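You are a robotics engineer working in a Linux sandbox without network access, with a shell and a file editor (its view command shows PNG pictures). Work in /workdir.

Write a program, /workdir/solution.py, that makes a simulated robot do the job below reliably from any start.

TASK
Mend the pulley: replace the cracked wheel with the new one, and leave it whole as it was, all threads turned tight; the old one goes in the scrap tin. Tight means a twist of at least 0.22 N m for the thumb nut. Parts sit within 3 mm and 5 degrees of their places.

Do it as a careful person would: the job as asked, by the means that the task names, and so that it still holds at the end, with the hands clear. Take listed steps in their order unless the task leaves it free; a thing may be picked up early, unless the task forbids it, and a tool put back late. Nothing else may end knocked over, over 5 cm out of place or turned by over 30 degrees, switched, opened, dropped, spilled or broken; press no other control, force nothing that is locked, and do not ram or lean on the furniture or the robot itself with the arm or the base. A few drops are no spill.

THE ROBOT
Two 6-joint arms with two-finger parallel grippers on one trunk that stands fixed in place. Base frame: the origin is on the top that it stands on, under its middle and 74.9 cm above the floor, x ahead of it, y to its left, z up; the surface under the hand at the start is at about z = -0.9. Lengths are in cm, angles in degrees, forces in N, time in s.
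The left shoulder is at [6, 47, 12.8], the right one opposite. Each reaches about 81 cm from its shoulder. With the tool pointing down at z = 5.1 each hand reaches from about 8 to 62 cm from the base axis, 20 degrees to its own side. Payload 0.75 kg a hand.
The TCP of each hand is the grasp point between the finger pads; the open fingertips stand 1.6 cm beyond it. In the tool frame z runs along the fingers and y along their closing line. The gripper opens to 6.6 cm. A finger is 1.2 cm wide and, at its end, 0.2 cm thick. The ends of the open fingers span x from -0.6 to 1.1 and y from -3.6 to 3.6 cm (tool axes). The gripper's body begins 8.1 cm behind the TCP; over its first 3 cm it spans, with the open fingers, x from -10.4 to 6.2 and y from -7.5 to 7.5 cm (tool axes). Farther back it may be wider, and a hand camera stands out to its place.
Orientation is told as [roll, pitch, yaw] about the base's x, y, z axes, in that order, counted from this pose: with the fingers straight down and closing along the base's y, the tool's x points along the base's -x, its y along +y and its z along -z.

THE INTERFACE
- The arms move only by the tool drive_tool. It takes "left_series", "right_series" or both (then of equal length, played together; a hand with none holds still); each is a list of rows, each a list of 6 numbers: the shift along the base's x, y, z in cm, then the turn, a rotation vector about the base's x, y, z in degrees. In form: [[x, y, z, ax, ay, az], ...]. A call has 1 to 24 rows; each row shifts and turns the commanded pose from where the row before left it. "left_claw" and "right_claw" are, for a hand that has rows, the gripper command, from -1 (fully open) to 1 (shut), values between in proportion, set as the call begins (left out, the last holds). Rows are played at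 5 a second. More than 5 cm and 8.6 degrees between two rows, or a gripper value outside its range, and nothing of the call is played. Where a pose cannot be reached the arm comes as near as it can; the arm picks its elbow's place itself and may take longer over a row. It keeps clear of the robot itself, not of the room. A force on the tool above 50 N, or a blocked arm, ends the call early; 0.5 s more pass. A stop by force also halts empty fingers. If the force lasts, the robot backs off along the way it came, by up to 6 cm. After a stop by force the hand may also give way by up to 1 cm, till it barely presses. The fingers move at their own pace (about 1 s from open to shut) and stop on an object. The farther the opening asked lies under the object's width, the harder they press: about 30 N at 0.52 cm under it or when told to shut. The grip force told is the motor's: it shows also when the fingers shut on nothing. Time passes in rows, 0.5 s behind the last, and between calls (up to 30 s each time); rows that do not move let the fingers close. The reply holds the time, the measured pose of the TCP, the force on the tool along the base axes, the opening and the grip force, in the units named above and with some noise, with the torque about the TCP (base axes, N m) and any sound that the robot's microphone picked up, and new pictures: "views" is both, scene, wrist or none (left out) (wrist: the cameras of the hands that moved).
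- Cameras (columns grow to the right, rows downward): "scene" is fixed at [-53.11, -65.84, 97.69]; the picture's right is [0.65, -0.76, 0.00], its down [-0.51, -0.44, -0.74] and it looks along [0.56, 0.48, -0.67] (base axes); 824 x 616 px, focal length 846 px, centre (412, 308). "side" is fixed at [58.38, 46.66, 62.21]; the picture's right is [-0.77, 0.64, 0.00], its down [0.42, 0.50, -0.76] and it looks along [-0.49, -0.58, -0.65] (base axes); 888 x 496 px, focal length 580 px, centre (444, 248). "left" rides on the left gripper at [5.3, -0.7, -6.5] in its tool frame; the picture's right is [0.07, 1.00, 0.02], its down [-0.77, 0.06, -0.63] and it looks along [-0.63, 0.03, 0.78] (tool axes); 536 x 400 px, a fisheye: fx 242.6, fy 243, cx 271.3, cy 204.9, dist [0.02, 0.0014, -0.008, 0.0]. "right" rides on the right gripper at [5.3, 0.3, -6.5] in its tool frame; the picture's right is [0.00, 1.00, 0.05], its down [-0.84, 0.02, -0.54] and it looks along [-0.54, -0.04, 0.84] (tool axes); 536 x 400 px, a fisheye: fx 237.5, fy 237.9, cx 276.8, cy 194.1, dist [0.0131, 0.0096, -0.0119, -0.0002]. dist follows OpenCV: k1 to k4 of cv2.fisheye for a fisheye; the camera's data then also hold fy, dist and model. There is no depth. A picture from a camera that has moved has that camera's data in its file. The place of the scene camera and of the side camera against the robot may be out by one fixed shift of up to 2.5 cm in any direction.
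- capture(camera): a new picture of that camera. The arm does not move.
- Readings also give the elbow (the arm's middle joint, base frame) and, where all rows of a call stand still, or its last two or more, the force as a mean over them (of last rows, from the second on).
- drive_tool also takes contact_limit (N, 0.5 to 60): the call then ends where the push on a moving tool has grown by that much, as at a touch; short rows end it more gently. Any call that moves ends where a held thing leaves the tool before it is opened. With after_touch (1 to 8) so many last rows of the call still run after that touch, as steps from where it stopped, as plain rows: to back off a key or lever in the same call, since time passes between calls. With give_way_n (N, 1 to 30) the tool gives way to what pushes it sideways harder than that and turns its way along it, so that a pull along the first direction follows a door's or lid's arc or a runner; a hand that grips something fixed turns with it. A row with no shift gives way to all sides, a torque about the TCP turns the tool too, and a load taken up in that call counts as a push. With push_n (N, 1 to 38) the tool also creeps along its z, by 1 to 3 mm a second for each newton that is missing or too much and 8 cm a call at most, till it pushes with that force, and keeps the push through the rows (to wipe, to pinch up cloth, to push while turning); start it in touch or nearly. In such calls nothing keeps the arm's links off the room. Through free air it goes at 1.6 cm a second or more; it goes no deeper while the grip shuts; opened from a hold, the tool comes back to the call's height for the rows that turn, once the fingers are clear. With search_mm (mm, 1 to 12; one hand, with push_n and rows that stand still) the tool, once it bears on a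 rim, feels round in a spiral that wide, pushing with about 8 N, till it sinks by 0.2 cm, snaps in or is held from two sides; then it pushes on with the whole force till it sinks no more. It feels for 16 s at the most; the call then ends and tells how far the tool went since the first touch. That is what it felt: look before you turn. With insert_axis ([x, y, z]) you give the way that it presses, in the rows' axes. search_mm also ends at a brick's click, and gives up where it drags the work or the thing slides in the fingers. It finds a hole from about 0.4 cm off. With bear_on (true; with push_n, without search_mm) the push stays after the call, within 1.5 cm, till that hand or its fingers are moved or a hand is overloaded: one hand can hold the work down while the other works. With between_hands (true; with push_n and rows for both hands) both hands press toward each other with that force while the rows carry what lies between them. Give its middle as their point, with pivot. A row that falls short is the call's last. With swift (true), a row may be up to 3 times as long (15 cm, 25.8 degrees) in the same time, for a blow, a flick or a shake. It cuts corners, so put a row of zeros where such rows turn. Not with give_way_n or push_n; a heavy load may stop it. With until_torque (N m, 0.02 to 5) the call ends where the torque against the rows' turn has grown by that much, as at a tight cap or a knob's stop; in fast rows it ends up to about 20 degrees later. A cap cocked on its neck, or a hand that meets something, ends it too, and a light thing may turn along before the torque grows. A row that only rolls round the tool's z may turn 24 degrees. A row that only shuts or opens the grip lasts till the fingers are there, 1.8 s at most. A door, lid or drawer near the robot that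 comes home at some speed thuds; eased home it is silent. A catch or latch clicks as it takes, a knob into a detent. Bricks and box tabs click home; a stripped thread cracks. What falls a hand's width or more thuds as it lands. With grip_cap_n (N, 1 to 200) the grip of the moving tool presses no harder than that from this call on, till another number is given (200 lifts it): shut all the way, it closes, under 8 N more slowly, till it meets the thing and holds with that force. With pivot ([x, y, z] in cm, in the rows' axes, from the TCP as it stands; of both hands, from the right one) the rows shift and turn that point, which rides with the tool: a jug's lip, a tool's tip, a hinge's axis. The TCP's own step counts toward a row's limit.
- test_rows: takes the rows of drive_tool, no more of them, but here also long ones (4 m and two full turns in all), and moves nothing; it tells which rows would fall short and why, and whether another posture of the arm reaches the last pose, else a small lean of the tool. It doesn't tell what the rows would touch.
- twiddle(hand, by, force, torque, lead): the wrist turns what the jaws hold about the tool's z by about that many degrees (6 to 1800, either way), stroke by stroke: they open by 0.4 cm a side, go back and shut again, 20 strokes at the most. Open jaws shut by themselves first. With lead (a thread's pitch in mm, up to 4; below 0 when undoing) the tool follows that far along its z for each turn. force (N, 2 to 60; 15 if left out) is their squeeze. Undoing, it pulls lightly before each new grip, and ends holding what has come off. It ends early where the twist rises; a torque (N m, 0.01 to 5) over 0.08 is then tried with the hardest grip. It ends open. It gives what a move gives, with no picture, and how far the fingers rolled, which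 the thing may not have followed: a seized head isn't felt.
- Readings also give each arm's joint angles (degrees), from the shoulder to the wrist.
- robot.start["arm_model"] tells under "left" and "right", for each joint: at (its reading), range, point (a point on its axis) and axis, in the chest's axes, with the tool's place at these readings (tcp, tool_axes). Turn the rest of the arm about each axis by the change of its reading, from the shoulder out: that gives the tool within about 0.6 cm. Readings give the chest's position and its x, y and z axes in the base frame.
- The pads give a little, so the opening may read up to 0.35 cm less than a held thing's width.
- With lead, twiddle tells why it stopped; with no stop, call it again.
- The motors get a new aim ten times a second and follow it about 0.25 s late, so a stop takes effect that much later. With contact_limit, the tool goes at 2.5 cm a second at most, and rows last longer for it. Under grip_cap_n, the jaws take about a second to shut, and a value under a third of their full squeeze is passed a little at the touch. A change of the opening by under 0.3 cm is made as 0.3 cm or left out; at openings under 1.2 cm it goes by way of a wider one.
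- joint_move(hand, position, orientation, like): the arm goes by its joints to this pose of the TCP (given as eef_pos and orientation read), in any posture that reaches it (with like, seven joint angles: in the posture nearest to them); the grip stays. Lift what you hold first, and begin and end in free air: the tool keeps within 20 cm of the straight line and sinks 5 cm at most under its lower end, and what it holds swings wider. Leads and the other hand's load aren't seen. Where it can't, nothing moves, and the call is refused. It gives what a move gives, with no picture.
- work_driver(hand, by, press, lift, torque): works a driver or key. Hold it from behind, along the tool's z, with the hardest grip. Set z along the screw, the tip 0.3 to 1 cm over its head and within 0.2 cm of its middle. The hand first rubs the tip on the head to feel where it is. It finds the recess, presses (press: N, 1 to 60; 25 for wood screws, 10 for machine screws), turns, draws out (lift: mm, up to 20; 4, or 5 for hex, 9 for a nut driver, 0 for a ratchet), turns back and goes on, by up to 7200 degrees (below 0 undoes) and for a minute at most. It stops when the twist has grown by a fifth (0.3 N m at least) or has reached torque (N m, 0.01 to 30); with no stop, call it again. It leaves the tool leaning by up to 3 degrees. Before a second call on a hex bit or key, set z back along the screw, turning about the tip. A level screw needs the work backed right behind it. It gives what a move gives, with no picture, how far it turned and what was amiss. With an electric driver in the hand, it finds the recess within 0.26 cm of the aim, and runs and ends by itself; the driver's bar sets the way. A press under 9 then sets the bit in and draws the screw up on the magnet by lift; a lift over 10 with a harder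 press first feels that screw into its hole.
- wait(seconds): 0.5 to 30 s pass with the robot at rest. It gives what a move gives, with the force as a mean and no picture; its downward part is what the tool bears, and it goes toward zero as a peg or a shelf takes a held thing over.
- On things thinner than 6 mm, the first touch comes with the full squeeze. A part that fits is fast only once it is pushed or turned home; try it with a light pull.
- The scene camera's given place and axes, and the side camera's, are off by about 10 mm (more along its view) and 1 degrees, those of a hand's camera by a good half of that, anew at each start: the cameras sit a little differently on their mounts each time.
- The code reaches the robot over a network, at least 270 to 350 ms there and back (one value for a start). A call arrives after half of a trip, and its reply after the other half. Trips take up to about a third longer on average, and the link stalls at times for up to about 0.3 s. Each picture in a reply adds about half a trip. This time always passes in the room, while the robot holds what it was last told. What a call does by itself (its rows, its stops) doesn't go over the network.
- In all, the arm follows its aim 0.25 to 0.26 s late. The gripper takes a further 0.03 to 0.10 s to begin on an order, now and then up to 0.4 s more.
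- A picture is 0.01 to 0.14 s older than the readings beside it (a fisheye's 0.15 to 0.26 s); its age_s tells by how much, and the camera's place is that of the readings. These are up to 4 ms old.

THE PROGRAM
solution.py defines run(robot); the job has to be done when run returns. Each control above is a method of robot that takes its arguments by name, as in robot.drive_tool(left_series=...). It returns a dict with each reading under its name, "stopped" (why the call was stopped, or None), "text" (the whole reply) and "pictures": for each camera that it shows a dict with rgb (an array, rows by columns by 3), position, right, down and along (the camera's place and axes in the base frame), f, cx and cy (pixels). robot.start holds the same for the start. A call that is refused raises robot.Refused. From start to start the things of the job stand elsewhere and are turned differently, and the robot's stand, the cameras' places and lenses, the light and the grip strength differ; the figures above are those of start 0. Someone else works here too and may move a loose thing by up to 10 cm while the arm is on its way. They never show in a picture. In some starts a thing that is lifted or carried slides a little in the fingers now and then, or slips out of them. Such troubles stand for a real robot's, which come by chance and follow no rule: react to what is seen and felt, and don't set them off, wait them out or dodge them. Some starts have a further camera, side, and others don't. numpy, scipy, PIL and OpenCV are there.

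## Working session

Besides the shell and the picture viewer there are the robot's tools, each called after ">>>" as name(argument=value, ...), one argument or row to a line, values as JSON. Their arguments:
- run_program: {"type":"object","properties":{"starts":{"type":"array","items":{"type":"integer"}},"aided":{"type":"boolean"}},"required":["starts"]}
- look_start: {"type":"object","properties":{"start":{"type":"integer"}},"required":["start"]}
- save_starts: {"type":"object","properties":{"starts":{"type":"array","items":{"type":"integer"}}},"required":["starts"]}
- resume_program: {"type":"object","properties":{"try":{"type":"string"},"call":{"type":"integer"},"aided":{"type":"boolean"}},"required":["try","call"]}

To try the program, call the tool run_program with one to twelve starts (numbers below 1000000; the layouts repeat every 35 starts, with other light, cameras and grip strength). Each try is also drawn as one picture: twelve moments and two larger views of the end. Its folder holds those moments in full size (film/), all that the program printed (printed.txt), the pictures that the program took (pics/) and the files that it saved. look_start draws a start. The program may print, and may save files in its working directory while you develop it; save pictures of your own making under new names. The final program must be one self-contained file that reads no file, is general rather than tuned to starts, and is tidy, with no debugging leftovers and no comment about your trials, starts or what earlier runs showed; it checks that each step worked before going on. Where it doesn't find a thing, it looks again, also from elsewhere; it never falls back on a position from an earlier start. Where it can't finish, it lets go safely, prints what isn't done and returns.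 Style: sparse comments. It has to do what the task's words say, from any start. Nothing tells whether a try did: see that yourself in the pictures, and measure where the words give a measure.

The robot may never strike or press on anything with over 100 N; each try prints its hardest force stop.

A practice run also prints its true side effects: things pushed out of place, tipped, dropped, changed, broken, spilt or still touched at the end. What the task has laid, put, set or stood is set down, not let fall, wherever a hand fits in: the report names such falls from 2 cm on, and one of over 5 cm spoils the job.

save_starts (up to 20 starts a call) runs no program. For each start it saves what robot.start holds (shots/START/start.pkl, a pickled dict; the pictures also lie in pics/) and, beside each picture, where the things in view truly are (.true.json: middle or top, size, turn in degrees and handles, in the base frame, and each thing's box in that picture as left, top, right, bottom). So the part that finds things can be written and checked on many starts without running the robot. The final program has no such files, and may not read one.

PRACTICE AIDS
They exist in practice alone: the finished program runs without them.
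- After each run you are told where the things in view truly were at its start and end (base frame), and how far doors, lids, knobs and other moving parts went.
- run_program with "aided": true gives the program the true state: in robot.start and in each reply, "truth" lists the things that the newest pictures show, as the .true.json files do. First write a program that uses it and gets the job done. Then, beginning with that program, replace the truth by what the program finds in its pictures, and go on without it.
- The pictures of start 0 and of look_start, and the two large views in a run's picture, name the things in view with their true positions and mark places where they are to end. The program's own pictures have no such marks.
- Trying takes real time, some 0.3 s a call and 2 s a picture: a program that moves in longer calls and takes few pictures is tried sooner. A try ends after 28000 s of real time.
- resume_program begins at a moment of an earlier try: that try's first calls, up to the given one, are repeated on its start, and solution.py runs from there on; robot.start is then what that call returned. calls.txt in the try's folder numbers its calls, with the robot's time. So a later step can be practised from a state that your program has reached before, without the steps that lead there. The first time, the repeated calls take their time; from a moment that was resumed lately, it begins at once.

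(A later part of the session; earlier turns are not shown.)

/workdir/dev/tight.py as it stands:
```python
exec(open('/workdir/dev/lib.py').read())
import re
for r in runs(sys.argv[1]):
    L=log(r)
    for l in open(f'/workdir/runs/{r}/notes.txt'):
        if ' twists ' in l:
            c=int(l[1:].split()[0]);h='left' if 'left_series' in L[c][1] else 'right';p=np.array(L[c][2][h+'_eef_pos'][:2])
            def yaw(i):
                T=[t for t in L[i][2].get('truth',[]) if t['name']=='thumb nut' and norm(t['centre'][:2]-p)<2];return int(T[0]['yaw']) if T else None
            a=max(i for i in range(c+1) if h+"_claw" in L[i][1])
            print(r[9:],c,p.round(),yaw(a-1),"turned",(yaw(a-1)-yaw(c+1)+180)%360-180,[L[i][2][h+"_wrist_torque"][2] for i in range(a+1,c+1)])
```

```bash
cd /workdir && python dev/tight.py '020_*' 2>&1 | tail -80; wc -l src/*.py
```

```text
11 555 [19.  6.] 64 turned 9 [0.32, 0.39, 0.44, 0.45, 0.38, 0.36, 0.31, 0.31, 0.29, 0.16, 0.17, 0.37, 0.45, 0.49, 0.59]
11 579 [19. 15.] 105 turned 0 [0.32, 0.27, 0.21, 0.1, 0.24, 0.34, 0.48, 0.58]
11 597 [19.  6.] 55 turned 1 [0.53, 0.64]
11 622 [19. 15.] 105 turned 1 [0.31, 0.26, 0.21, 0.11, 0.1, 0.18, 0.41, 0.55, 0.65]
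12 515 [15.  5.] -49 turned 10 [0.11, 0.17, 0.27, 0.31, 0.32, 0.33, 0.41, 0.43, 0.5, 0.5, 0.52]
12 545 [14. 14.] -63 turned 3 [0.46, 0.42, 0.4, 0.44, 0.36, 0.27, 0.25, 0.23, 0.2, 0.11, 0.19, 0.26, 0.44, 0.54]
12 572 [15.  5.] -59 turned 1 [0.36, 0.36, 0.32, 0.26, 0.24, 0.18, 0.15, 0.21, 0.28, 0.4, 0.51]
12 604 [14. 14.] -66 turned 2 [0.49, 0.46, 0.43, 0.43, 0.35, 0.42, 0.27, 0.25, 0.23, 0.18, 0.13, 0.19, 0.31, 0.38, 0.4, 0.58]
17 620 [17. -5.] 126 turned 11 [0.26, 0.35, 0.27, 0.25, 0.26, 0.23, 0.17, 0.07, 0.34, 0.39, 0.45, 0.47, 0.48, 0.52, 0.55, 0.55, 0.57]
17 642 [18.  5.] 106 turned 1 [0.2, 0.24, 0.39, 0.52, 0.58]
17 677 [17. -5.] 115 turned 2 [0.54, 0.48, 0.46, 0.37, 0.35, 0.31, 0.35, 0.31, 0.27, 0.22, 0.2, 0.15, 0.23, 0.37, 0.46, 0.53, 0.63]
17 699 [18.  5.] 105 turned 0 [0.17, 0.28, 0.35, 0.48, 0.58]
18 783 [18. -1.] -85 turned 11 [0.31, 0.32, 0.37, 0.42, 0.39, 0.37, 0.3, 0.19, 0.24, 0.32, 0.39, 0.45, 0.53, 0.52, 0.59]
18 814 [18.  6.] -180 turned 3 [0.4, 0.41, 0.4, 0.44, 0.31, 0.33, 0.27, 0.27, 0.22, 0.18, 0.27, 0.44, 0.47, 0.55]
18 832 [18. -1.] -96 turned 0 [0.59]
18 864 [18.  7.] 177 turned 1 [0.49, 0.4, 0.42, 0.44, 0.31, 0.37, 0.37, 0.27, 0.25, 0.07, 0.22, 0.25, 0.36, 0.49, 0.55]
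19 605 [18. -1.] -67 turned 8 [0.27, 0.36, 0.46, 0.47, 0.52]
19 634 [18.  7.] -56 turned 2 [0.47, 0.4, 0.38, 0.29, 0.29, 0.24, 0.19, 0.16, 0.31, 0.39, 0.5, 0.58]
19 656 [18. -1.] -75 turned 1 [0.1, 0.16, 0.34, 0.49, 0.61]
19 686 [18.  7.] -58 turned 1 [0.48, 0.38, 0.33, 0.31, 0.21, 0.25, 0.24, 0.1, 0.11, 0.31, 0.4, 0.51, 0.6]
21 590 [13.  3.] 168 turned 14 [0.27, 0.28, 0.3, 0.4, 0.46, 0.48, 0.52, 0.5, 0.51, 0.46, 0.49, 0.47, 0.43, 0.42, 0.27, 0.37, 0.29, 0.2, 0.17, 0.36]
21 615 [13.  3.] 154 turned 1 [0.25, 0.22, 0.15, 0.23, 0.3, 0.4, 0.51, 0.57, 0.64]
21 632 [13. 12.] 20 turned 1 [0.56]
21 657 [13.  3.] 153 turned 1 [0.27, 0.29, 0.22, 0.15, 0.25, 0.33, 0.47, 0.53, 0.6]
21 674 [13. 12.] 19 turned 0 [0.57]
26 570 [17.  1.] -176 turned 10 [0.26, 0.36, 0.42, 0.32, 0.39, 0.34, 0.28, 0.26, 0.33, 0.43, 0.44, 0.51, 0.51, 0.56]
26 599 [16.  9.] -150 turned 2 [0.45, 0.46, 0.47, 0.41, 0.4, 0.33, 0.33, 0.25, 0.17, 0.26, 0.36, 0.57]
26 618 [17.  0.] 174 turned 1 [0.51, 0.48, 0.57]
26 648 [16.  9.] -152 turned 2 [0.5, 0.5, 0.48, 0.48, 0.43, 0.41, 0.31, 0.28, 0.24, 0.21, 0.24, 0.3, 0.51, 0.63]
  159 src/10_geom.py
  226 src/20_vision.py
   80 src/25_things.py
  213 src/30_arm.py
  133 src/40_bench.py
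  713 src/50_job.py
 1524 total
```

```bash
cd /workdir && cat src/50_job.py
```

```text
# ---------------------------------------------------------------- the job

CRUISE = 14.0  # the hand's height over the table when it carries
LOOKOUTS = [(20, 22, 25), (7, 23, 25)]
MORE_LOOKOUTS = [(14, 32, 22), (26, 30, 22), (17, 12, 22), (21, 3, 22)]
LEANS = (36 * DEG, -44 * DEG)  # as far as the hand can lean either way with its fingertips at the table
REST = (20, 35, 24)
SNUG, TIGHT_ENOUGH, TIGHT = 0.17, 0.29, 0.42  # N m over the twist that is read while a nut runs free


class Job:
    def __init__(self, robot):
        self.robot = robot
        self.arms = [Arm(robot, "left"), Arm(robot, "right")]
        self.bench = Bench()
        self.nuts = [Nut(1.0, stud) for stud in STUDS]
        self.strap = Strap(1.0, np.zeros(2))
        self.old = self.new = self.tin = None
        self.blocked_spots = []

    # ---- moving about

    def use(self, arm):
        for other in self.arms:
            if other is not arm:
                self.rest(other)
        return arm

    def rest(self, arm):
        position = np.array(REST) * [1, arm.sign, 1]
        if norm(arm.place[:3] - position) > 3:
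            self.travel(arm, position, arm.roll_for(position, 0))

    def rise(self, arm):
        z = self.bench.z + CRUISE
        if arm.place[2] < z - 0.5:
            arm.go(np.r_[arm.place[:2], z], lean=0.0, step=1.0 if arm.held else 1.6)

    def travel(self, arm, position, roll):
        """Go to a place at or above cruising height, round whatever stands in the way."""
        if self.bench.pose is None:
            return arm.go(position, roll)
        self.rise(arm)
        start, end = arm.place, np.r_[position, roll]
        middle = (start + end) / 2
        vias = np.array([middle] + [[x, y, middle[2], turned] for x in range(9, 28, 3) for y in range(-28, 29, 4)
                                    for turned in (start[3], middle[3], end[3])])
        parts = np.linspace(0, 1, 14)[:, None, None]
        paths = np.r_[start + parts * (vias - start), vias + parts * (end - vias)]
        room = self.bench.clearance(arm, paths.reshape(-1, 4), arm.opening, arm.held).reshape(len(paths), -1)
        room = np.minimum(room, np.minimum(arm.stretch(paths) - 14, MAX_REACH + 2 - arm.stretch(paths)))
        lack = np.maximum(min(2.0, room[0, 0], room[-1, 0]) - room.min(0), 0)
        choice = np.argmin(40 * lack + norm(vias - start) + norm(end - vias) + (np.arange(len(vias)) > 0))
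        note('travel', arm.side, start, end, vias[choice] if choice else '', room[:, choice].min())  #dbg
        if choice:
            arm.go(vias[choice, :3], vias[choice, 3])
        arm.go(position, roll)

    def hover(self, arm, place):
        self.travel(arm, np.r_[place[:2], self.bench.z + CRUISE], place[3])

    def grip_places(self, arm, thing, positions, yaws):
        """The hand's places for holding a thing whose foot is at the positions."""
        middle = arm.grasp[:3, 3] if arm.held is thing else [thing.grip_x, 0, TIP + thing.tips]
        hands = positions + np.c_[middle[0] * np.cos(yaws) + middle[1] * np.sin(yaws),
                                  middle[0] * np.sin(yaws) - middle[1] * np.cos(yaws), middle[2] + 0 * yaws]
        return np.c_[hands, arm.roll_for(hands, yaws)]

    def grip_place(self, arm, thing, position, yaw):
        return self.grip_places(arm, thing, position, np.array([yaw]))[0]

    def best_yaw(self, arm, thing, pose, square=False):
        """The hand's yaw that leaves most room when it holds the thing at the pose."""
        yaws = yaw_of(pose) + np.arange(0, 360, 180 if thing.oblong or square else 10) * DEG
        places = self.grip_places(arm, thing, pose[:3, 3], yaws)
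        room = np.min([self.bench.clearance(arm, places + [0, 0, lift, 0], self.open_for(thing), thing)
                       for lift in (0, 4, 8, 12)], 0)
        score = np.minimum(room, 2.5) - 0.1 * np.abs(places[:, 3]) - 99 * (np.abs(places[:, 3]) > MAX_ROLL)
        note('best_yaw', thing.name, places[score.argmax()], room[score.argmax()])  #dbg
        return yaws[score.argmax()]

    @staticmethod
    def open_for(thing):
        return min(thing.width + 1.5, FULL_OPENING)

    # ---- looking

    def survey(self):
        """Find the pulley and the loose things, and calibrate both hands on the way."""
        bench, views, sightings = self.bench, [], []
        bench.pose, bench.things = None, [*self.nuts, self.strap, *(Wheel(1.0, stud) for stud in STUDS)]
        for part in bench.things:
            part.seated = part.home = True
        for arm in self.arms:
            x, y, z = arm.position
            for index, lookout in enumerate([(22, np.clip(arm.sign * y, 10, 36), max(z, 26)), *LOOKOUTS]):
                position = np.array(lookout) * [1, arm.sign, 1]
                arm.go(position, arm.roll_for(position, 0), opening=FULL_OPENING)
                if index:
                    arm.look()
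                    views.append((arm, arm.reply["pictures"][arm.side], arm.joints))
                else:
                    arm.anchor()
            self.rest(arm)
            pictures = [self.robot.start["pictures"][arm.side]] + [view[1] for view in views if view[0] is arm]
            blend = Shot(dict(pictures[0], rgb=np.mean([picture["rgb"] for picture in pictures], 0)))
            arm.mount, agreement = fit_mount(blend, arm.mount)
            note('mount', agreement)  #dbg
            if agreement < 0.6:
                raise Trouble(f"the {arm.side} camera does not show its fingers")

        def sight(arm, picture, joints):
            shot = arm.shot(picture, joints)
            guesses = [] if bench.pose is None else [bench.pose]
            pose, agreement = bench.fit_pulley(shot, guesses + bench.spot_pulley(shot), spread_of(1.5, 4))
            note('sighting', arm.side, agreement, pose[:3, 3])  #dbg
            if agreement > 0.7:
                sightings.append((arm, joints, view_from(shot.pose, pose, bench.scale)))
                if bench.pose is None:
                    bench.pose = level(pose[:3, 3], yaw_of(pose))
                self.calibrate(sightings)

        for view in views:
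            sight(*view)
        if not sightings:
            raise Trouble("the pulley was not found")
        main = self.nearest_arm(bench.pose[:3, 3])
        for arm in sorted(self.arms, key=lambda arm: arm is main):
            near, far = sorted(STUDS, key=lambda stud: arm.stretch(bench.point(stud, 0)))
            for stud, z in [(near, 18)] + [(near, 14), (far, 14)] * (arm is main):
                place = self.sighting_place(arm, stud, z)
                self.travel(self.use(arm), place[:3], place[3])
                arm.look()
                views.append((arm, arm.reply["pictures"][arm.side], arm.joints))
                sight(*views[-1])
        shots = [arm.shot(picture, joints) for arm, picture, joints in views]
        self.tell_wheels_apart(shots)
        self.tin = Tin(1.0)
        for thing in (self.tin, self.new):
            bench.things.append(thing)
            if not self.recognise(thing, shots):
                self.search(thing)
        bench.map_table(shots)

    def calibrate(self, sightings):
        """Fit the pulley's pose and size, and the joints' offsets, to the sightings of it."""
        bench, first = self.bench, self.bench.pose
        spread = np.r_[3, 3, 3, 0.2, 0.06, [1.5 * DEG] * 12]

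        def residuals(guess):
            values = guess * spread
            bench.pose, bench.scale = nudged(first, np.r_[values[:3], 0, 0, values[3]]), 1 + values[4]
            self.arms[0].offset, self.arms[1].offset = values[5:11], values[11:]
            misses = [guess]
            for arm, joints, view in sightings:
                seen = arm.forward(joints + arm.offset)[0] @ arm.mount @ inverse(
                    frame(view[:3, 3] * bench.scale, view[:3, :3]))
                misses.append(gap(seen, bench.pose) / spread_of(0.05 * (norm(view[:3, 3]) / 22) ** 2, 0.3))
            return np.concatenate(misses)

        misses = residuals(least_squares(residuals, np.zeros(len(spread)), loss="soft_l1", f_scale=2).x)
        note('calibrate', bench.pose[:3, 3], bench.scale * 100, self.arms[0].offset / DEG, self.arms[1].offset / DEG, norm(misses[17:].reshape(-1, 6)))  #dbg
        for part in bench.things:
            part.scale, part.pose = bench.scale, bench.seat_of(part)

    def tell_wheels_apart(self, shots):
        """The cracked wheel is the one that is weathered brown."""
        bench = self.bench
        wheels = [thing for thing in bench.things if isinstance(thing, Wheel)]
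        sides = at_height([[x, y] for x in (-0.8, 0, 0.8) for y in (-2.35, 2.35)], Wheel.body.high) * bench.scale
        whiteness = [np.mean([sample(shot.layers["white"] * shot.clear, shot.pixels(carry(wheel.pose, sides)))
                              for shot in shots]) for wheel in wheels]
        note('whiteness', *whiteness)  #dbg
        if abs(whiteness[0] - whiteness[1]) < 0.15:
            raise Trouble("the cracked wheel cannot be told from the good one")
        worn = wheels[np.argmin(whiteness)]
        self.old, self.new = CrackedWheel(bench.scale, worn.seat), Wheel(bench.scale, worn.seat)
        self.old.pose, self.old.seated = worn.pose, True
        bench.things[bench.things.index(worn)] = self.old

    def nearest_arm(self, *positions):
        return min(self.arms, key=lambda arm: max(arm.stretch(position) for position in positions))

    def recognise(self, thing, shots, grid=TABLE):
        """Find a loose thing in the pictures, and note its pose."""
        spotted = sorted(((*self.bench.spot(shot, thing, grid), shot) for shot in shots), key=lambda row: -row[0])
        for score, guess, shot in spotted[:3]:
            if score > 0.45:
                spread = spread_of((1, 1, 0.1), (0.01, 0.01, 5 if thing.oblong else 0.01))
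                pose, agreement = fit_pose(shot, [guess], thing.scale, thing.rims, spread)
                note('recognise', thing.name, score, agreement, guess[:3, 3], pose[:3, 3], yaw_of(pose) / DEG)  #dbg
                if agreement > 0.5 or score > 0.7:
                    thing.pose = pose if agreement > 0.5 else guess
                    return True
        note('not recognised', thing.name, [row[0] for row in spotted])  #dbg
        return False

    def search(self, thing):
        """Look for a thing from all lookouts, the nearest first."""
        lookouts = [(arm, np.array(lookout) * [1, arm.sign, 1]) for arm in self.arms
                    for lookout in LOOKOUTS + MORE_LOOKOUTS]
        if thing.pose is not None:
            lookouts.sort(key=lambda lookout: norm(lookout[1] - thing.position))
        for arm, position in lookouts:
            self.travel(self.use(arm), position, arm.roll_for(position, 0))
            if self.recognise(thing, [self.look(arm)]):
                return
        raise Trouble(f"the {thing.name} was not found")

    def look(self, arm):
        shot = arm.look()
        if arm.held:
            outline = shot.pixels(carry(arm.grasp, arm.held.corners(40)), arm.mount)
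            shot.mask(cv2.convexHull(outline.astype(np.float32))[:, 0])
        return shot

    def confirm(self, arm, thing):
        """Look at a loose thing from above. Tells whether it still lies where it did."""
        before = thing.pose
        x, y, _ = before[:3, 3]
        if not self.recognise(thing, [self.look(arm)], Grid((x - 19, x + 19), (y - 19, y + 19), 0.3)):
            self.search(thing)
            return False
        turned = thing.oblong and abs(wrap(yaw_of(thing.pose) - yaw_of(before), np.pi)) > 12 * DEG
        return norm(thing.position[:2] - [x, y]) < 1.5 and not turned

    def viewpoint(self, arm, xy, height, yaw):
        """The hand's place at a height over the table, or the nearest that it reaches."""
        limit = MAX_REACH - 0.6 * (height - CRUISE)
        position = np.r_[arm.shoulder + (xy - arm.shoulder) * min(1, limit / arm.stretch(xy)), self.bench.z + height]
        return np.r_[position, np.clip(arm.roll_for(position, yaw), -MAX_ROLL, MAX_ROLL)]

    def sighting_place(self, arm, stud, height=CRUISE):
        """The hand's place over a stud, with its camera over that end of the board."""
        yaw = yaw_of(self.bench.pose) + np.pi * (stud[0] > 0)
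        return self.viewpoint(arm, self.bench.point(stud, 0)[:2], height, yaw)

    def take_bearings(self, arm, stud):
        """Correct the arm's offsets by a close look at the pulley."""
        bench = self.bench
        self.hover(arm, self.sighting_place(arm, stud))
        for spread in (spread_of(0.3, 0.15), spread_of(1, 1)):
            shot = self.look(arm)
            seen, agreement = bench.fit_pulley(shot, [bench.pose], spread)
            note('bearings', agreement, gap(bench.pose @ inverse(seen) @ arm.pose, arm.pose) / spread_of(1, 1))  #dbg
            if agreement > 0.65:
                arm.offset = arm.solve(bench.pose @ inverse(seen) @ arm.pose, arm.joints + arm.offset) - arm.joints
                shot.pose = arm.pose @ arm.mount
                return shot
        raise Trouble("the pulley is not seen where it should be")

    def check_grasp(self, arm):
        """See how the held thing sits in the fingers."""
        thing = arm.held
        arm.look()
        if not self.grips(arm, thing):
            raise Trouble(f"the {thing.name} is no longer in the fingers")
        shot = Shot(arm.reply["pictures"][arm.side], arm.mount)
        guesses = [nudged(arm.grasp, [x, 0, z]) for z in (0, 0.5) for x in (0, 0.6, -0.6)]
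        for tilt in (4, 0.1):
            grasp, agreement = fit_pose(shot, guesses, thing.scale, thing.rims,
                                        spread_of((0.3, 0.1, 0.3), (0.5, tilt, 0.5)))
            note('grasp', thing.name, agreement, arm.grasp[:3, 3], grasp[:3, 3], grasp[:2, 2] / DEG, grasp[1, 0] / DEG)  #dbg
            if agreement > 0.45:
                arm.grasp = grasp
            if thing.oblong or abs(grasp[0, 2]) > 3 * DEG:
                break
            guesses = [frame(arm.grasp[:3, 3], FINGERS_DOWN)]  # a slighter tilt cannot be told from none

    @staticmethod
    def grips(arm, thing):
        return -0.5 < arm.opening - thing.width < 0.2 and arm.reading("gripper_force") > 5

    # ---- taking and putting

    def bring(self, thing, put, goal):
        """Take a thing and put it, by way of the table if it needs another grip or the other arm."""
        for _ in range(5):
            arm = next((arm for arm in self.arms if arm.held is thing), None) or self.take(thing, goal)
            if thing.upside_down:
                self.turn_over(arm, thing)
            elif not arm.reaches(goal) or self.askew(arm) and put not in (self.lay_down, self.scrap):
                self.lay_down(arm, thing, self.nearest_arm(goal))
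            else:
                return put(arm, thing)
        raise Trouble(f"no good grip on the {thing.name}")

    @staticmethod
    def askew(arm):
        return abs(arm.grasp[0, 2]) > 7 * DEG or abs(arm.grasp[2, 3] - TIP - arm.held.tips) > 0.45
< truncated lines 293-410 >
...spots = spots[(bench.room(spots + 0.5 * UP, thing) > thing.width / 2)
                      & (bench.ground(spots[:, :2], thing) == bench.z)]
        if not len(spots):
            raise Trouble(f"there is no room to lay the {thing.name} down")
        yaws = np.tile(yaw_of(bench.pose) + np.arange(0, 360, 45) * DEG, len(spots))
        spots = np.repeat(spots, 8, 0)
        places = self.grip_places(arm, thing, spots, yaws)
        opening = self.open_for(thing)
        room = np.min([bench.clearance(arm, places + [0, 0, lift, 0], opening, thing) for lift in (0, 6, 12)]
                      + [bench.clearance(arm, places, opening, thing, lean) for lean in leans], 0)
        shared = np.max([other.stretch(spots) for other in self.arms], 0) < MAX_REACH + 8
        score = (np.minimum(room, 3.5) - 0.04 * norm(spots - bench.pose[:3, 3]) - 0.1 * np.abs(places[:, 3])
                 - 1.5 * shared - 0.1 * np.maximum(10 - spots[:, 0], 0) - 99 * (np.abs(places[:, 3]) > MAX_ROLL))
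        if leans:  # in the arm's own plane the wrist would pass its dead point
            score -= 99 * (np.abs(np.abs(places[:, 3]) - 95 * DEG) > 35 * DEG)
        for spot in self.blocked_spots:
            score -= 2 * (norm(spots - spot) < 5)
        choice = score.argmax()
        note('lay_down', thing.name, places[choice], room[choice])  #dbg
        self.blocked_spots.append(spots[choice])
        self.set_down(arm, thing, spots[choice], yaws[choice])
        self.blocked_spots.pop()

    def turn_over(self, arm, nut):
        """Turn a nut right side up, first onto its rim and then onto its collar."""
        self.lay_down(arm, nut, leans=LEANS)
        x, y, z = carry(level(nut.position, yaw_of(arm.pose)), PINCH)
        for middle in (0.6 * nut.scale, nut.width / 2):
            arm.go([x, y, z + 3.5])
            arm.go([x, y, z + 3.5], lean=LEANS[0])
            arm.go([x, y, z + 2.2], step=0.5)
            arm.sink(z + middle, push=3)
            arm.look(); note('flip', arm.position - [x, y, z], st(arm), tr('thumb nut'))  #dbg
            arm.set_opening(0)
            if not self.grips(arm, nut):  # it has toppled on by itself
                arm.set_opening(self.open_for(nut))
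                break
            arm.go([x, y, z + 3.5], step=0.6)
            arm.go([x, y, z + 3.5], lean=LEANS[1])
            arm.go([x, y, z + 2.6], step=0.5)
            arm.sink(z, push=3)
            arm.relax()
            arm.set_opening(self.open_for(nut))
            arm.look(); note('flipped', arm.position - [x, y, z], st(arm), tr('thumb nut'))  #dbg
        self.rise(arm)

    def find_tin(self, arm):
        """Look at the tin from beside it, past what the hand holds."""
        yaws = np.repeat(np.arange(0, 360, 15) * DEG, 2)
        for _ in range(3):
            over = at_height(self.tin.position[:2], self.bench.z + 24)
            hands = np.array([carry(level(over, yaw), [3, 15 * (-1) ** index, 0]) for index, yaw in enumerate(yaws)])
            places = np.c_[hands, arm.roll_for(hands, yaws)]
            room = np.minimum(self.bench.clearance(arm, places, FULL_OPENING), 5)
            place = places[np.argmax(room - ((arm.stretch(hands) - 33) / 8) ** 2 - 0.5 * np.abs(places[:, 3]))]
            self.travel(self.use(arm), place[:3], place[3])
            self.confirm(arm, self.tin)
            if not self.use(arm).reaches(self.tin.position):
                raise Trouble("the tin is out of this arm's reach")
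            if norm(self.tin.position[:2] - over[:2]) < 1.5:
                return
        raise Trouble("the tin is not where it was last seen")

    def scrap(self, arm, wheel):
        self.find_tin(arm)
        floor = level([*self.tin.position[:2], self.bench.z + Tin.floor], yaw_of(self.tin.pose))
        self.set_down(arm, wheel, floor[:3, 3], self.best_yaw(arm, wheel, floor))
        self.confirm(arm, wheel)
        self.find_tin(arm)
        x, y, z = carry(inverse(self.tin.pose), wheel.position)
        if Tin.body.distance(np.array([x, y])) > -1.5 or z > 1:
            raise Trouble("the cracked wheel is not in the tin")

    def seat(self, arm, part):
        """Put a wheel or the strap on the studs."""
        bench, seat = self.bench, self.bench.seat_of(part)
        yaw = self.best_yaw(arm, part, seat, square=True)
        self.take_bearings(arm, self.stud_for(part, yaw))
        self.slip_on(arm, part, seat[:3, 3], yaw, 0.9)
        self.let_go(arm)
        part.pose, part.seated = seat, True
        self.rise(arm)
        pose, agreement = fit_pose(arm.look(), [seat], part.scale, part.rims, spread_of((0.05, 0.05, 0.3), 0.5))
        note('seated', part.name, agreement, gap(pose, seat) / spread_of(1, 1))  #dbg
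        if agreement < 0.35 or norm(gap(pose, seat)[:3]) > 0.7:
            raise Trouble(f"the {part.name} does not sit in its place")

    def slip_on(self, arm, part, position, yaw, tolerance):
        """Lower the held part over the studs until its foot is at the position."""
        entry = (self.bench.point(part.seat, STUD_TOP)[2] + 0.3 - position[2]) * UP
        for aside in (0, 0.2, -0.2):
            target = carry(level(position, yaw), [aside, 0, 0])
            place = self.grip_place(arm, part, target, yaw)
            arm.go(arm.above(place[:3] + entry, 2.2), place[3])
            self.check_grasp(arm)
            if self.askew(arm):
                raise Trouble(f"the {part.name} sits askew in the fingers")
            place = self.grip_place(arm, part, target, yaw)
            arm.creep(place[:3] + entry)
            note('entry', part.name, arm.position - place[:3] - entry, st(arm))  #dbg
            height = arm.sink(place[2] - 1.0) - place[2]
            note('sunk', part.name, arm.position - place[:3], st(arm))  #dbg
            if height < tolerance:
                return
            arm.go(place[:3] + entry + 0.7 * UP, step=1.0, learn=0)
        raise Trouble(f"the {part.name} did not go over the stud")

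    # ---- the threads

    def stroke_range(self, arm, nut):
        """The widest run of rolls in which the hand can turn over a nut."""
        rolls = np.linspace(-MAX_ROLL, MAX_ROLL, 55)
        places = np.c_[np.tile(self.bench.point(nut.seat, nut.seat_height + 4.5), (len(rolls), 1)), rolls]
        room = self.bench.clearance(arm, places, self.open_for(nut), nut)
        runs = np.split(rolls, np.flatnonzero(room < min(1.2, np.median(room))))
        widest = max(runs, key=len)
        note('stroke_range', widest[[0, -1]] / DEG, room.min())  #dbg
        return widest[0], widest[-1]

    def nut_height(self, arm, nut):
        """See how far a nut on its stud stands over the strap."""
        shot, seat = self.take_bearings(arm, nut.seat), self.bench.seat_of(nut)
        pose, agreement = fit_pose(shot, [nut.pose, nudged(seat, THREAD * UP), seat], nut.scale, nut.rims,
                                   spread_of((0.01, 0.01, 0.5), 0.01))
        note('nut_height', agreement, gap(pose, seat)[:3], tr('thumb nut'))  #dbg
        if agreement < 0.5:
            nut.seated = nut.threaded = nut.home = False
            raise Trouble("the nut is not seen on its stud")
        height = np.clip(pose[2, 3] - seat[2, 3], 0, THREAD * nut.scale)
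        nut.pose = nudged(seat, height * UP)
        return height

    def grip_nut(self, arm, nut, roll, grip_x=0.0):
        """Take hold of a nut that is on its stud."""
        arm.set_opening(self.open_for(nut))
        self.nut_height(arm, nut)
        position = carry(level(nut.position, arm.heading(nut.position) + roll), [grip_x, 0, TIP + nut.tips])
        arm.go(arm.above(position + 1.2 * UP, 1.9), roll)
        arm.creep(position + 1.2 * UP)
        if abs(arm.sink(position[2]) - position[2]) > 0.3:
            raise Trouble("the fingers did not get round the nut")
        self.shut_on_nut(arm, nut)

    def shut_on_nut(self, arm, nut):
        arm.set_opening(0)
        note('shut_on_nut', arm.position - arm.place[:3], st(arm))  #dbg
        if not self.grips(arm, nut) or norm(arm.position - arm.place[:3]) > 0.55:
            raise Trouble("the fingers missed the nut")

    def regrip_nut(self, arm, nut, roll):
        arm.set_opening(self.open_for(nut))
        arm.twist(roll - arm.place[3])
        arm.recentre()
        self.shut_on_nut(arm, nut)

    def turn_nut(self, arm, nut, angle, **options):
        """Turn the gripped nut, following its thread. Tells whether its twist ended the stroke."""
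        lead, (z, roll) = PITCH * nut.scale / (2 * np.pi), arm.place[2:]
        stopped = arm.twist(angle, lead * angle, **options)
        arm.place[2] = z + lead * (arm.place[3] - roll)
        nut.pose = nudged(nut.pose, (arm.place[2] - z) * UP)
        note('turn_nut', angle / DEG, arm.position - arm.place[:3], st(arm), tr('thumb nut'))  #dbg
        if not self.grips(arm, nut):
            raise Trouble("the fingers came off the nut")
        return stopped

    @staticmethod
    def comes_off(arm):
        """Try the gripped nut with a light pull."""
        place, z = arm.place, arm.position[2]
        arm.go(np.r_[place[:2], z + 0.6], step=0.3, learn=0)
        note('pull', arm.position[2] - z, st(arm))  #dbg
        if arm.position[2] > z + 0.3 and arm.reading("force")[2] > -11:
            return True
        arm.place = place
        arm.twist(0)
        return False

    def unscrew(self, arm, nut):
        low, high = self.stroke_range(arm, nut)
        self.grip_nut(arm, nut, low)
        nut.threaded = nut.home = False
        for _ in range(int(20 * np.pi / (high - low))):
            self.turn_nut(arm, nut, high - low)
            z = arm.position[2]
            if nut.position[2] > self.bench.point(nut.seat, nut.seat_height + THREAD / 2)[2] and self.comes_off(arm):
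                nut.pose = nudged(nut.pose, (arm.position[2] - z) * UP)
                return
            self.regrip_nut(arm, nut, low)
        raise Trouble("the nut does not come off")

    def start_nut(self, arm, nut):
        """Set the held nut on its stud and turn it until the thread has taken."""
        low, high = self.stroke_range(arm, nut)
        start = self.bench.point(nut.seat, nut.seat_height + THREAD)
        self.take_bearings(arm, nut.seat)
        self.slip_on(arm, nut, start, arm.heading(start) + high - DEG, 0.25)
        arm.place[2] = arm.position[2] - 0.5
        nut.pose = level(start)
        self.turn_nut(arm, nut, low - arm.place[3], rate=14 * DEG)
        arm.place[2] = arm.position[2]
        if self.comes_off(arm):
            raise Trouble("the thread did not take")
        arm.held, nut.seated, nut.threaded = None, True, True
        arm.set_opening(self.open_for(nut))
        self.rise(arm)

    def run_down(self, nut):
        """Turn a nut down its thread until it bears on the strap."""
        arm = self.use(self.nearest_arm(nut.position))
        low, high = self.stroke_range(arm, nut)
        nearly_home = self.bench.point(nut.seat, nut.seat_height + 1.8 * PITCH)[2]
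        self.grip_nut(arm, nut, high)
        twists = []
        for _ in range(int(30 * np.pi / (high - low))):
            self.turn_nut(arm, nut, -4 * DEG)
            twists.append(arm.reading("wrist_torque")[2])
            nut.drag = min(np.median(twists), 0.15)
            rate = 20 * DEG if nut.position[2] > nearly_home else 5 * DEG
            if twists[-1] > nut.drag + SNUG or self.turn_nut(arm, nut, low - arm.place[3], rate=rate, until_torque=SNUG):
                break
            self.regrip_nut(arm, nut, high)
        arm.set_opening(self.open_for(nut))
        nut.threaded = nut.home = self.nut_height(arm, nut) < 0.3
        if not nut.home:
            raise Trouble("the nut does not come down on the strap")

    def tighten(self, nut):
        """Turn a nut on in small steps until it is tight, or until the pads have slipped on it several times."""
        twists = []
        for _ in range(3):
            if not nut.home:
                self.screw_on(nut)
            arm = self.use(self.nearest_arm(nut.position))
            low, high = self.stroke_range(arm, nut)
            self.grip_nut(arm, nut, (low + high) / 2 + 20 * DEG, grip_x=0.3)
            for _ in range(20):
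                self.turn_nut(arm, nut, -2 * DEG)
                twists.append(arm.reading("wrist_torque")[2] - nut.drag)
                if twists[-1] >= TIGHT or norm(arm.position[:2] - arm.place[:2]) > 0.5:
                    break
            note('twists', np.array(twists), nut.drag)  #dbg
            arm.set_opening(self.open_for(nut))
            self.rise(arm)
            if twists[-1] >= TIGHT:
                return
            nut.home = max(twists) > SNUG
        if sorted(twists)[-2] < TIGHT_ENOUGH:
            raise Trouble("the nut does not come tight")

    # ---- the whole

    def take_off(self, part):
        self.bring(part, self.lay_down, self.bench.seat_of(part)[:3, 3])

    def put_on(self, part):
        self.bring(part, self.seat, self.bench.seat_of(part)[:3, 3])

    def screw_on(self, nut):
        if not nut.threaded:
            self.bring(nut, self.start_nut, self.bench.seat_of(nut)[:3, 3])
        self.run_down(nut)

    def steps(self):
        first, second = self.nuts
        return [
            ("find the pulley, the new wheel and the tin", self.survey),
            ("take the first nut off", lambda: self.take_off(first)),
            ("take the second nut off", lambda: self.take_off(second)),
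            ("take the strap off", lambda: self.take_off(self.strap)),
            ("put the cracked wheel in the tin", lambda: self.bring(self.old, self.scrap, self.tin.position)),
            ("fit the new wheel", lambda: self.put_on(self.new)),
            ("put the strap back", lambda: self.put_on(self.strap)),
            ("screw the first nut on", lambda: self.screw_on(first)),
            ("screw the second nut on", lambda: self.screw_on(second)),
            # Tightening one nut slackens the other, so they take turns.
            ("tighten the first nut", lambda: self.tighten(first)),
            ("tighten the second nut", lambda: self.tighten(second)),
            ("go over the first nut again", lambda: self.tighten(first)),
            ("go over the second nut again", lambda: self.tighten(second)),
        ]

    def withdraw(self):
        for arm in self.arms:
            if arm.held:
                self.lay_down(arm, arm.held)
        self.use(None)


def run(robot):
    job = Job(robot)
    steps = job.steps()
    try:
        while steps:
            note('STEP', steps[0][0])  #dbg
            job.persist(steps[0][1])
            steps.pop(0)
        print("The pulley is mended.")
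    except (Trouble, robot.Refused) as trouble:
        print(f"Gave up: {trouble}. Not done: {'; '.join(name for name, _ in steps)}.")
    try:
        job.persist(job.withdraw, attempts=3)
    except (Trouble, robot.Refused) as trouble:
        print(f"The hands could not be cleared: {trouble}")
```

```bash
cd /workdir && sed -n 288,415p src/50_job.py
```

```text
        raise Trouble(f"no good grip on the {thing.name}")

    @staticmethod
    def askew(arm):
        return abs(arm.grasp[0, 2]) > 7 * DEG or abs(arm.grasp[2, 3] - TIP - arm.held.tips) > 0.45

    def persist(self, step, attempts=8):
        for left in reversed(range(attempts)):
            try:
                self.recover()
                return step()
            except Trouble as trouble:
                note('TROUBLE', trouble)  #dbg
                if not left:
                    raise
                print(f"Trying again: {trouble}")

    def recover(self):
        """Note what has left the fingers, let go of what is not to be carried, and lift the hands."""
        for arm in self.arms:
            thing = arm.held
            if thing:
                arm.play([arm.aim] * 3)
                if not self.grips(arm, thing):
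                    below = arm.pose @ arm.grasp
                    seat, arm.held = self.bench.seat_of(thing), None
                    thing.seated = norm(gap(below, seat)[:2]) < 1.5
                    thing.pose = seat if thing.seated else level([*below[:2, 3], self.bench.z], yaw_of(below))
            if not arm.held and arm.reading("gripper_force") > 5:
                arm.set_opening(arm.opening + 1.5)
            if self.bench.pose is not None:
                self.rise(arm)

    def take(self, thing, goal):
        """Pick a thing up, if possible with an arm that also reaches the goal. Returns that arm."""
        for _ in range(4):
            arm = self.nearest_arm(thing.position, goal)
            if not arm.reaches(thing.position):
                arm = self.nearest_arm(thing.position)
            self.use(arm)
            if thing.seated and isinstance(thing, Nut):
                self.unscrew(arm, thing)
                break
            yaw = self.best_yaw(arm, thing, thing.pose, thing.seated)
            arm.set_opening(FULL_OPENING)
            if thing.seated:
                self.take_bearings(arm, self.stud_for(thing, yaw))
            self.hover(arm, self.grip_place(arm, thing, thing.position, yaw))
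            if thing.seated or self.confirm(arm, thing):
                self.close_on(arm, thing, yaw)
                break
        else:
            raise Trouble(f"the {thing.name} keeps moving")
        arm.held, arm.grasp = thing, frame(carry(inverse(arm.pose), thing.position), FINGERS_DOWN)
        thing.pose, thing.seated = None, False
        self.rise(arm)
        self.check_grasp(arm)
        return arm

    def stud_for(self, thing, yaw):
        """The stud that a part goes on; for the strap, the one on the camera's side."""
        return STUDS[int(np.cos(yaw - yaw_of(self.bench.pose)) < 0)] if thing is self.strap else thing.seat

    def close_on(self, arm, thing, yaw):
        """Lower the open fingers round a thing, with a last look on the way, and shut them."""
        entry = (thing.body.high * thing.scale - thing.tips + 0.3) * UP
        place = self.grip_place(arm, thing, thing.position, yaw)
        arm.go(arm.above(place[:3] + entry, 2.0), place[3], opening=self.open_for(thing))
        spread = spread_of((0.5, 0.5, 0.02 if thing.seated else 0.3), (0.01, 0.01, 3 if thing.oblong else 0.01))
        shot, fits = arm.look(), []
        for thing.upside_down in (False, True) if isinstance(thing, Nut) and not thing.seated else (False,):
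            fits.append((*fit_pose(shot, [thing.pose], thing.scale, thing.rims, spread), thing.upside_down))
        pose, agreement, thing.upside_down = max(fits, key=lambda row: row[1])
        note('close_on', thing.name, np.array([row[1] for row in fits]), thing.position, gap(pose, thing.pose) / spread_of(1, 1))  #dbg
        if agreement < (0.3 if thing.seated else 0.5):
            thing.seated = False
            raise Trouble(f"the {thing.name} is not seen under the hand")
        if not thing.seated:
            thing.pose = pose
        if thing.oblong:
            yaw += wrap(yaw_of(thing.pose) - yaw, np.pi)
        place = self.grip_place(arm, thing, thing.position, yaw)
        arm.go(arm.above(place[:3] + entry, 1.7), place[3])
        arm.creep(place[:3] + entry)
        if arm.sink(place[2]) > place[2] + 0.45:
            raise Trouble(f"the fingers did not get round the {thing.name}")
        note('down', arm.position - place[:3], st(arm))  #dbg
        arm.set_opening(0)
        note('shut', arm.position - place[:3], thing.width, st(arm))  #dbg
        if not self.grips(arm, thing):
            raise Trouble(f"the fingers missed the {thing.name}")

    def set_down(self, arm, thing, position, yaw):
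        """Carry the held thing over the position, lower it until it rests, and let go."""
        self.hover(arm, self.grip_place(arm, thing, position, yaw))
        self.check_grasp(arm)
        place = self.grip_place(arm, thing, position, yaw)
        arm.go(arm.above(place[:3] + 3.5 * UP, 1.7), place[3])
        arm.creep(place[:3] + 3.5 * UP)
        place[2] = arm.position[2] + position[2] - carry(arm.pose @ arm.grasp, thing.corners())[:, 2].min()
        arm.go(place[:3] + 1.0 * UP, step=0.4, learn=0)
        height = arm.sink(place[2] - 2.5) - place[2]
        note('set_down', thing.name, height, st(arm))  #dbg
        if height > 0.8:
            raise Trouble(f"the {thing.name} met something before it was down")
        self.let_go(arm)
        self.rise(arm)

    def let_go(self, arm):
        thing = arm.held
        arm.relax()
        pose = arm.pose @ arm.grasp
        thing.pose, arm.held = level(pose[:3, 3], yaw_of(pose)), None
        arm.set_opening(self.open_for(thing))

    def lay_down(self, arm, thing, taker=None, leans=()):
        """Lay the held thing on bare table, within the taker's reach and where the hand has room to lean."""
        bench = self.bench
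        spots = at_height(Grid((0, 36), (-36, 36), 0.7).xy.reshape(-1, 2), bench.z)
        stretch = np.array([arm.stretch(spots), (taker or arm).stretch(spots)])
        near, far = (26, 45) if leans else (22, MAX_REACH - 0.7)
        spots = spots[(stretch.min(0) > near) & (stretch.max(0) < far)]
        spots = spots[(bench.room(spots + 0.5 * UP, thing) > thing.width / 2)
                      & (bench.ground(spots[:, :2], thing) == bench.z)]
        if not len(spots):
            raise Trouble(f"there is no room to lay the {thing.name} down")
        yaws = np.tile(yaw_of(bench.pose) + np.arange(0, 360, 45) * DEG, len(spots))
        spots = np.repeat(spots, 8, 0)
```

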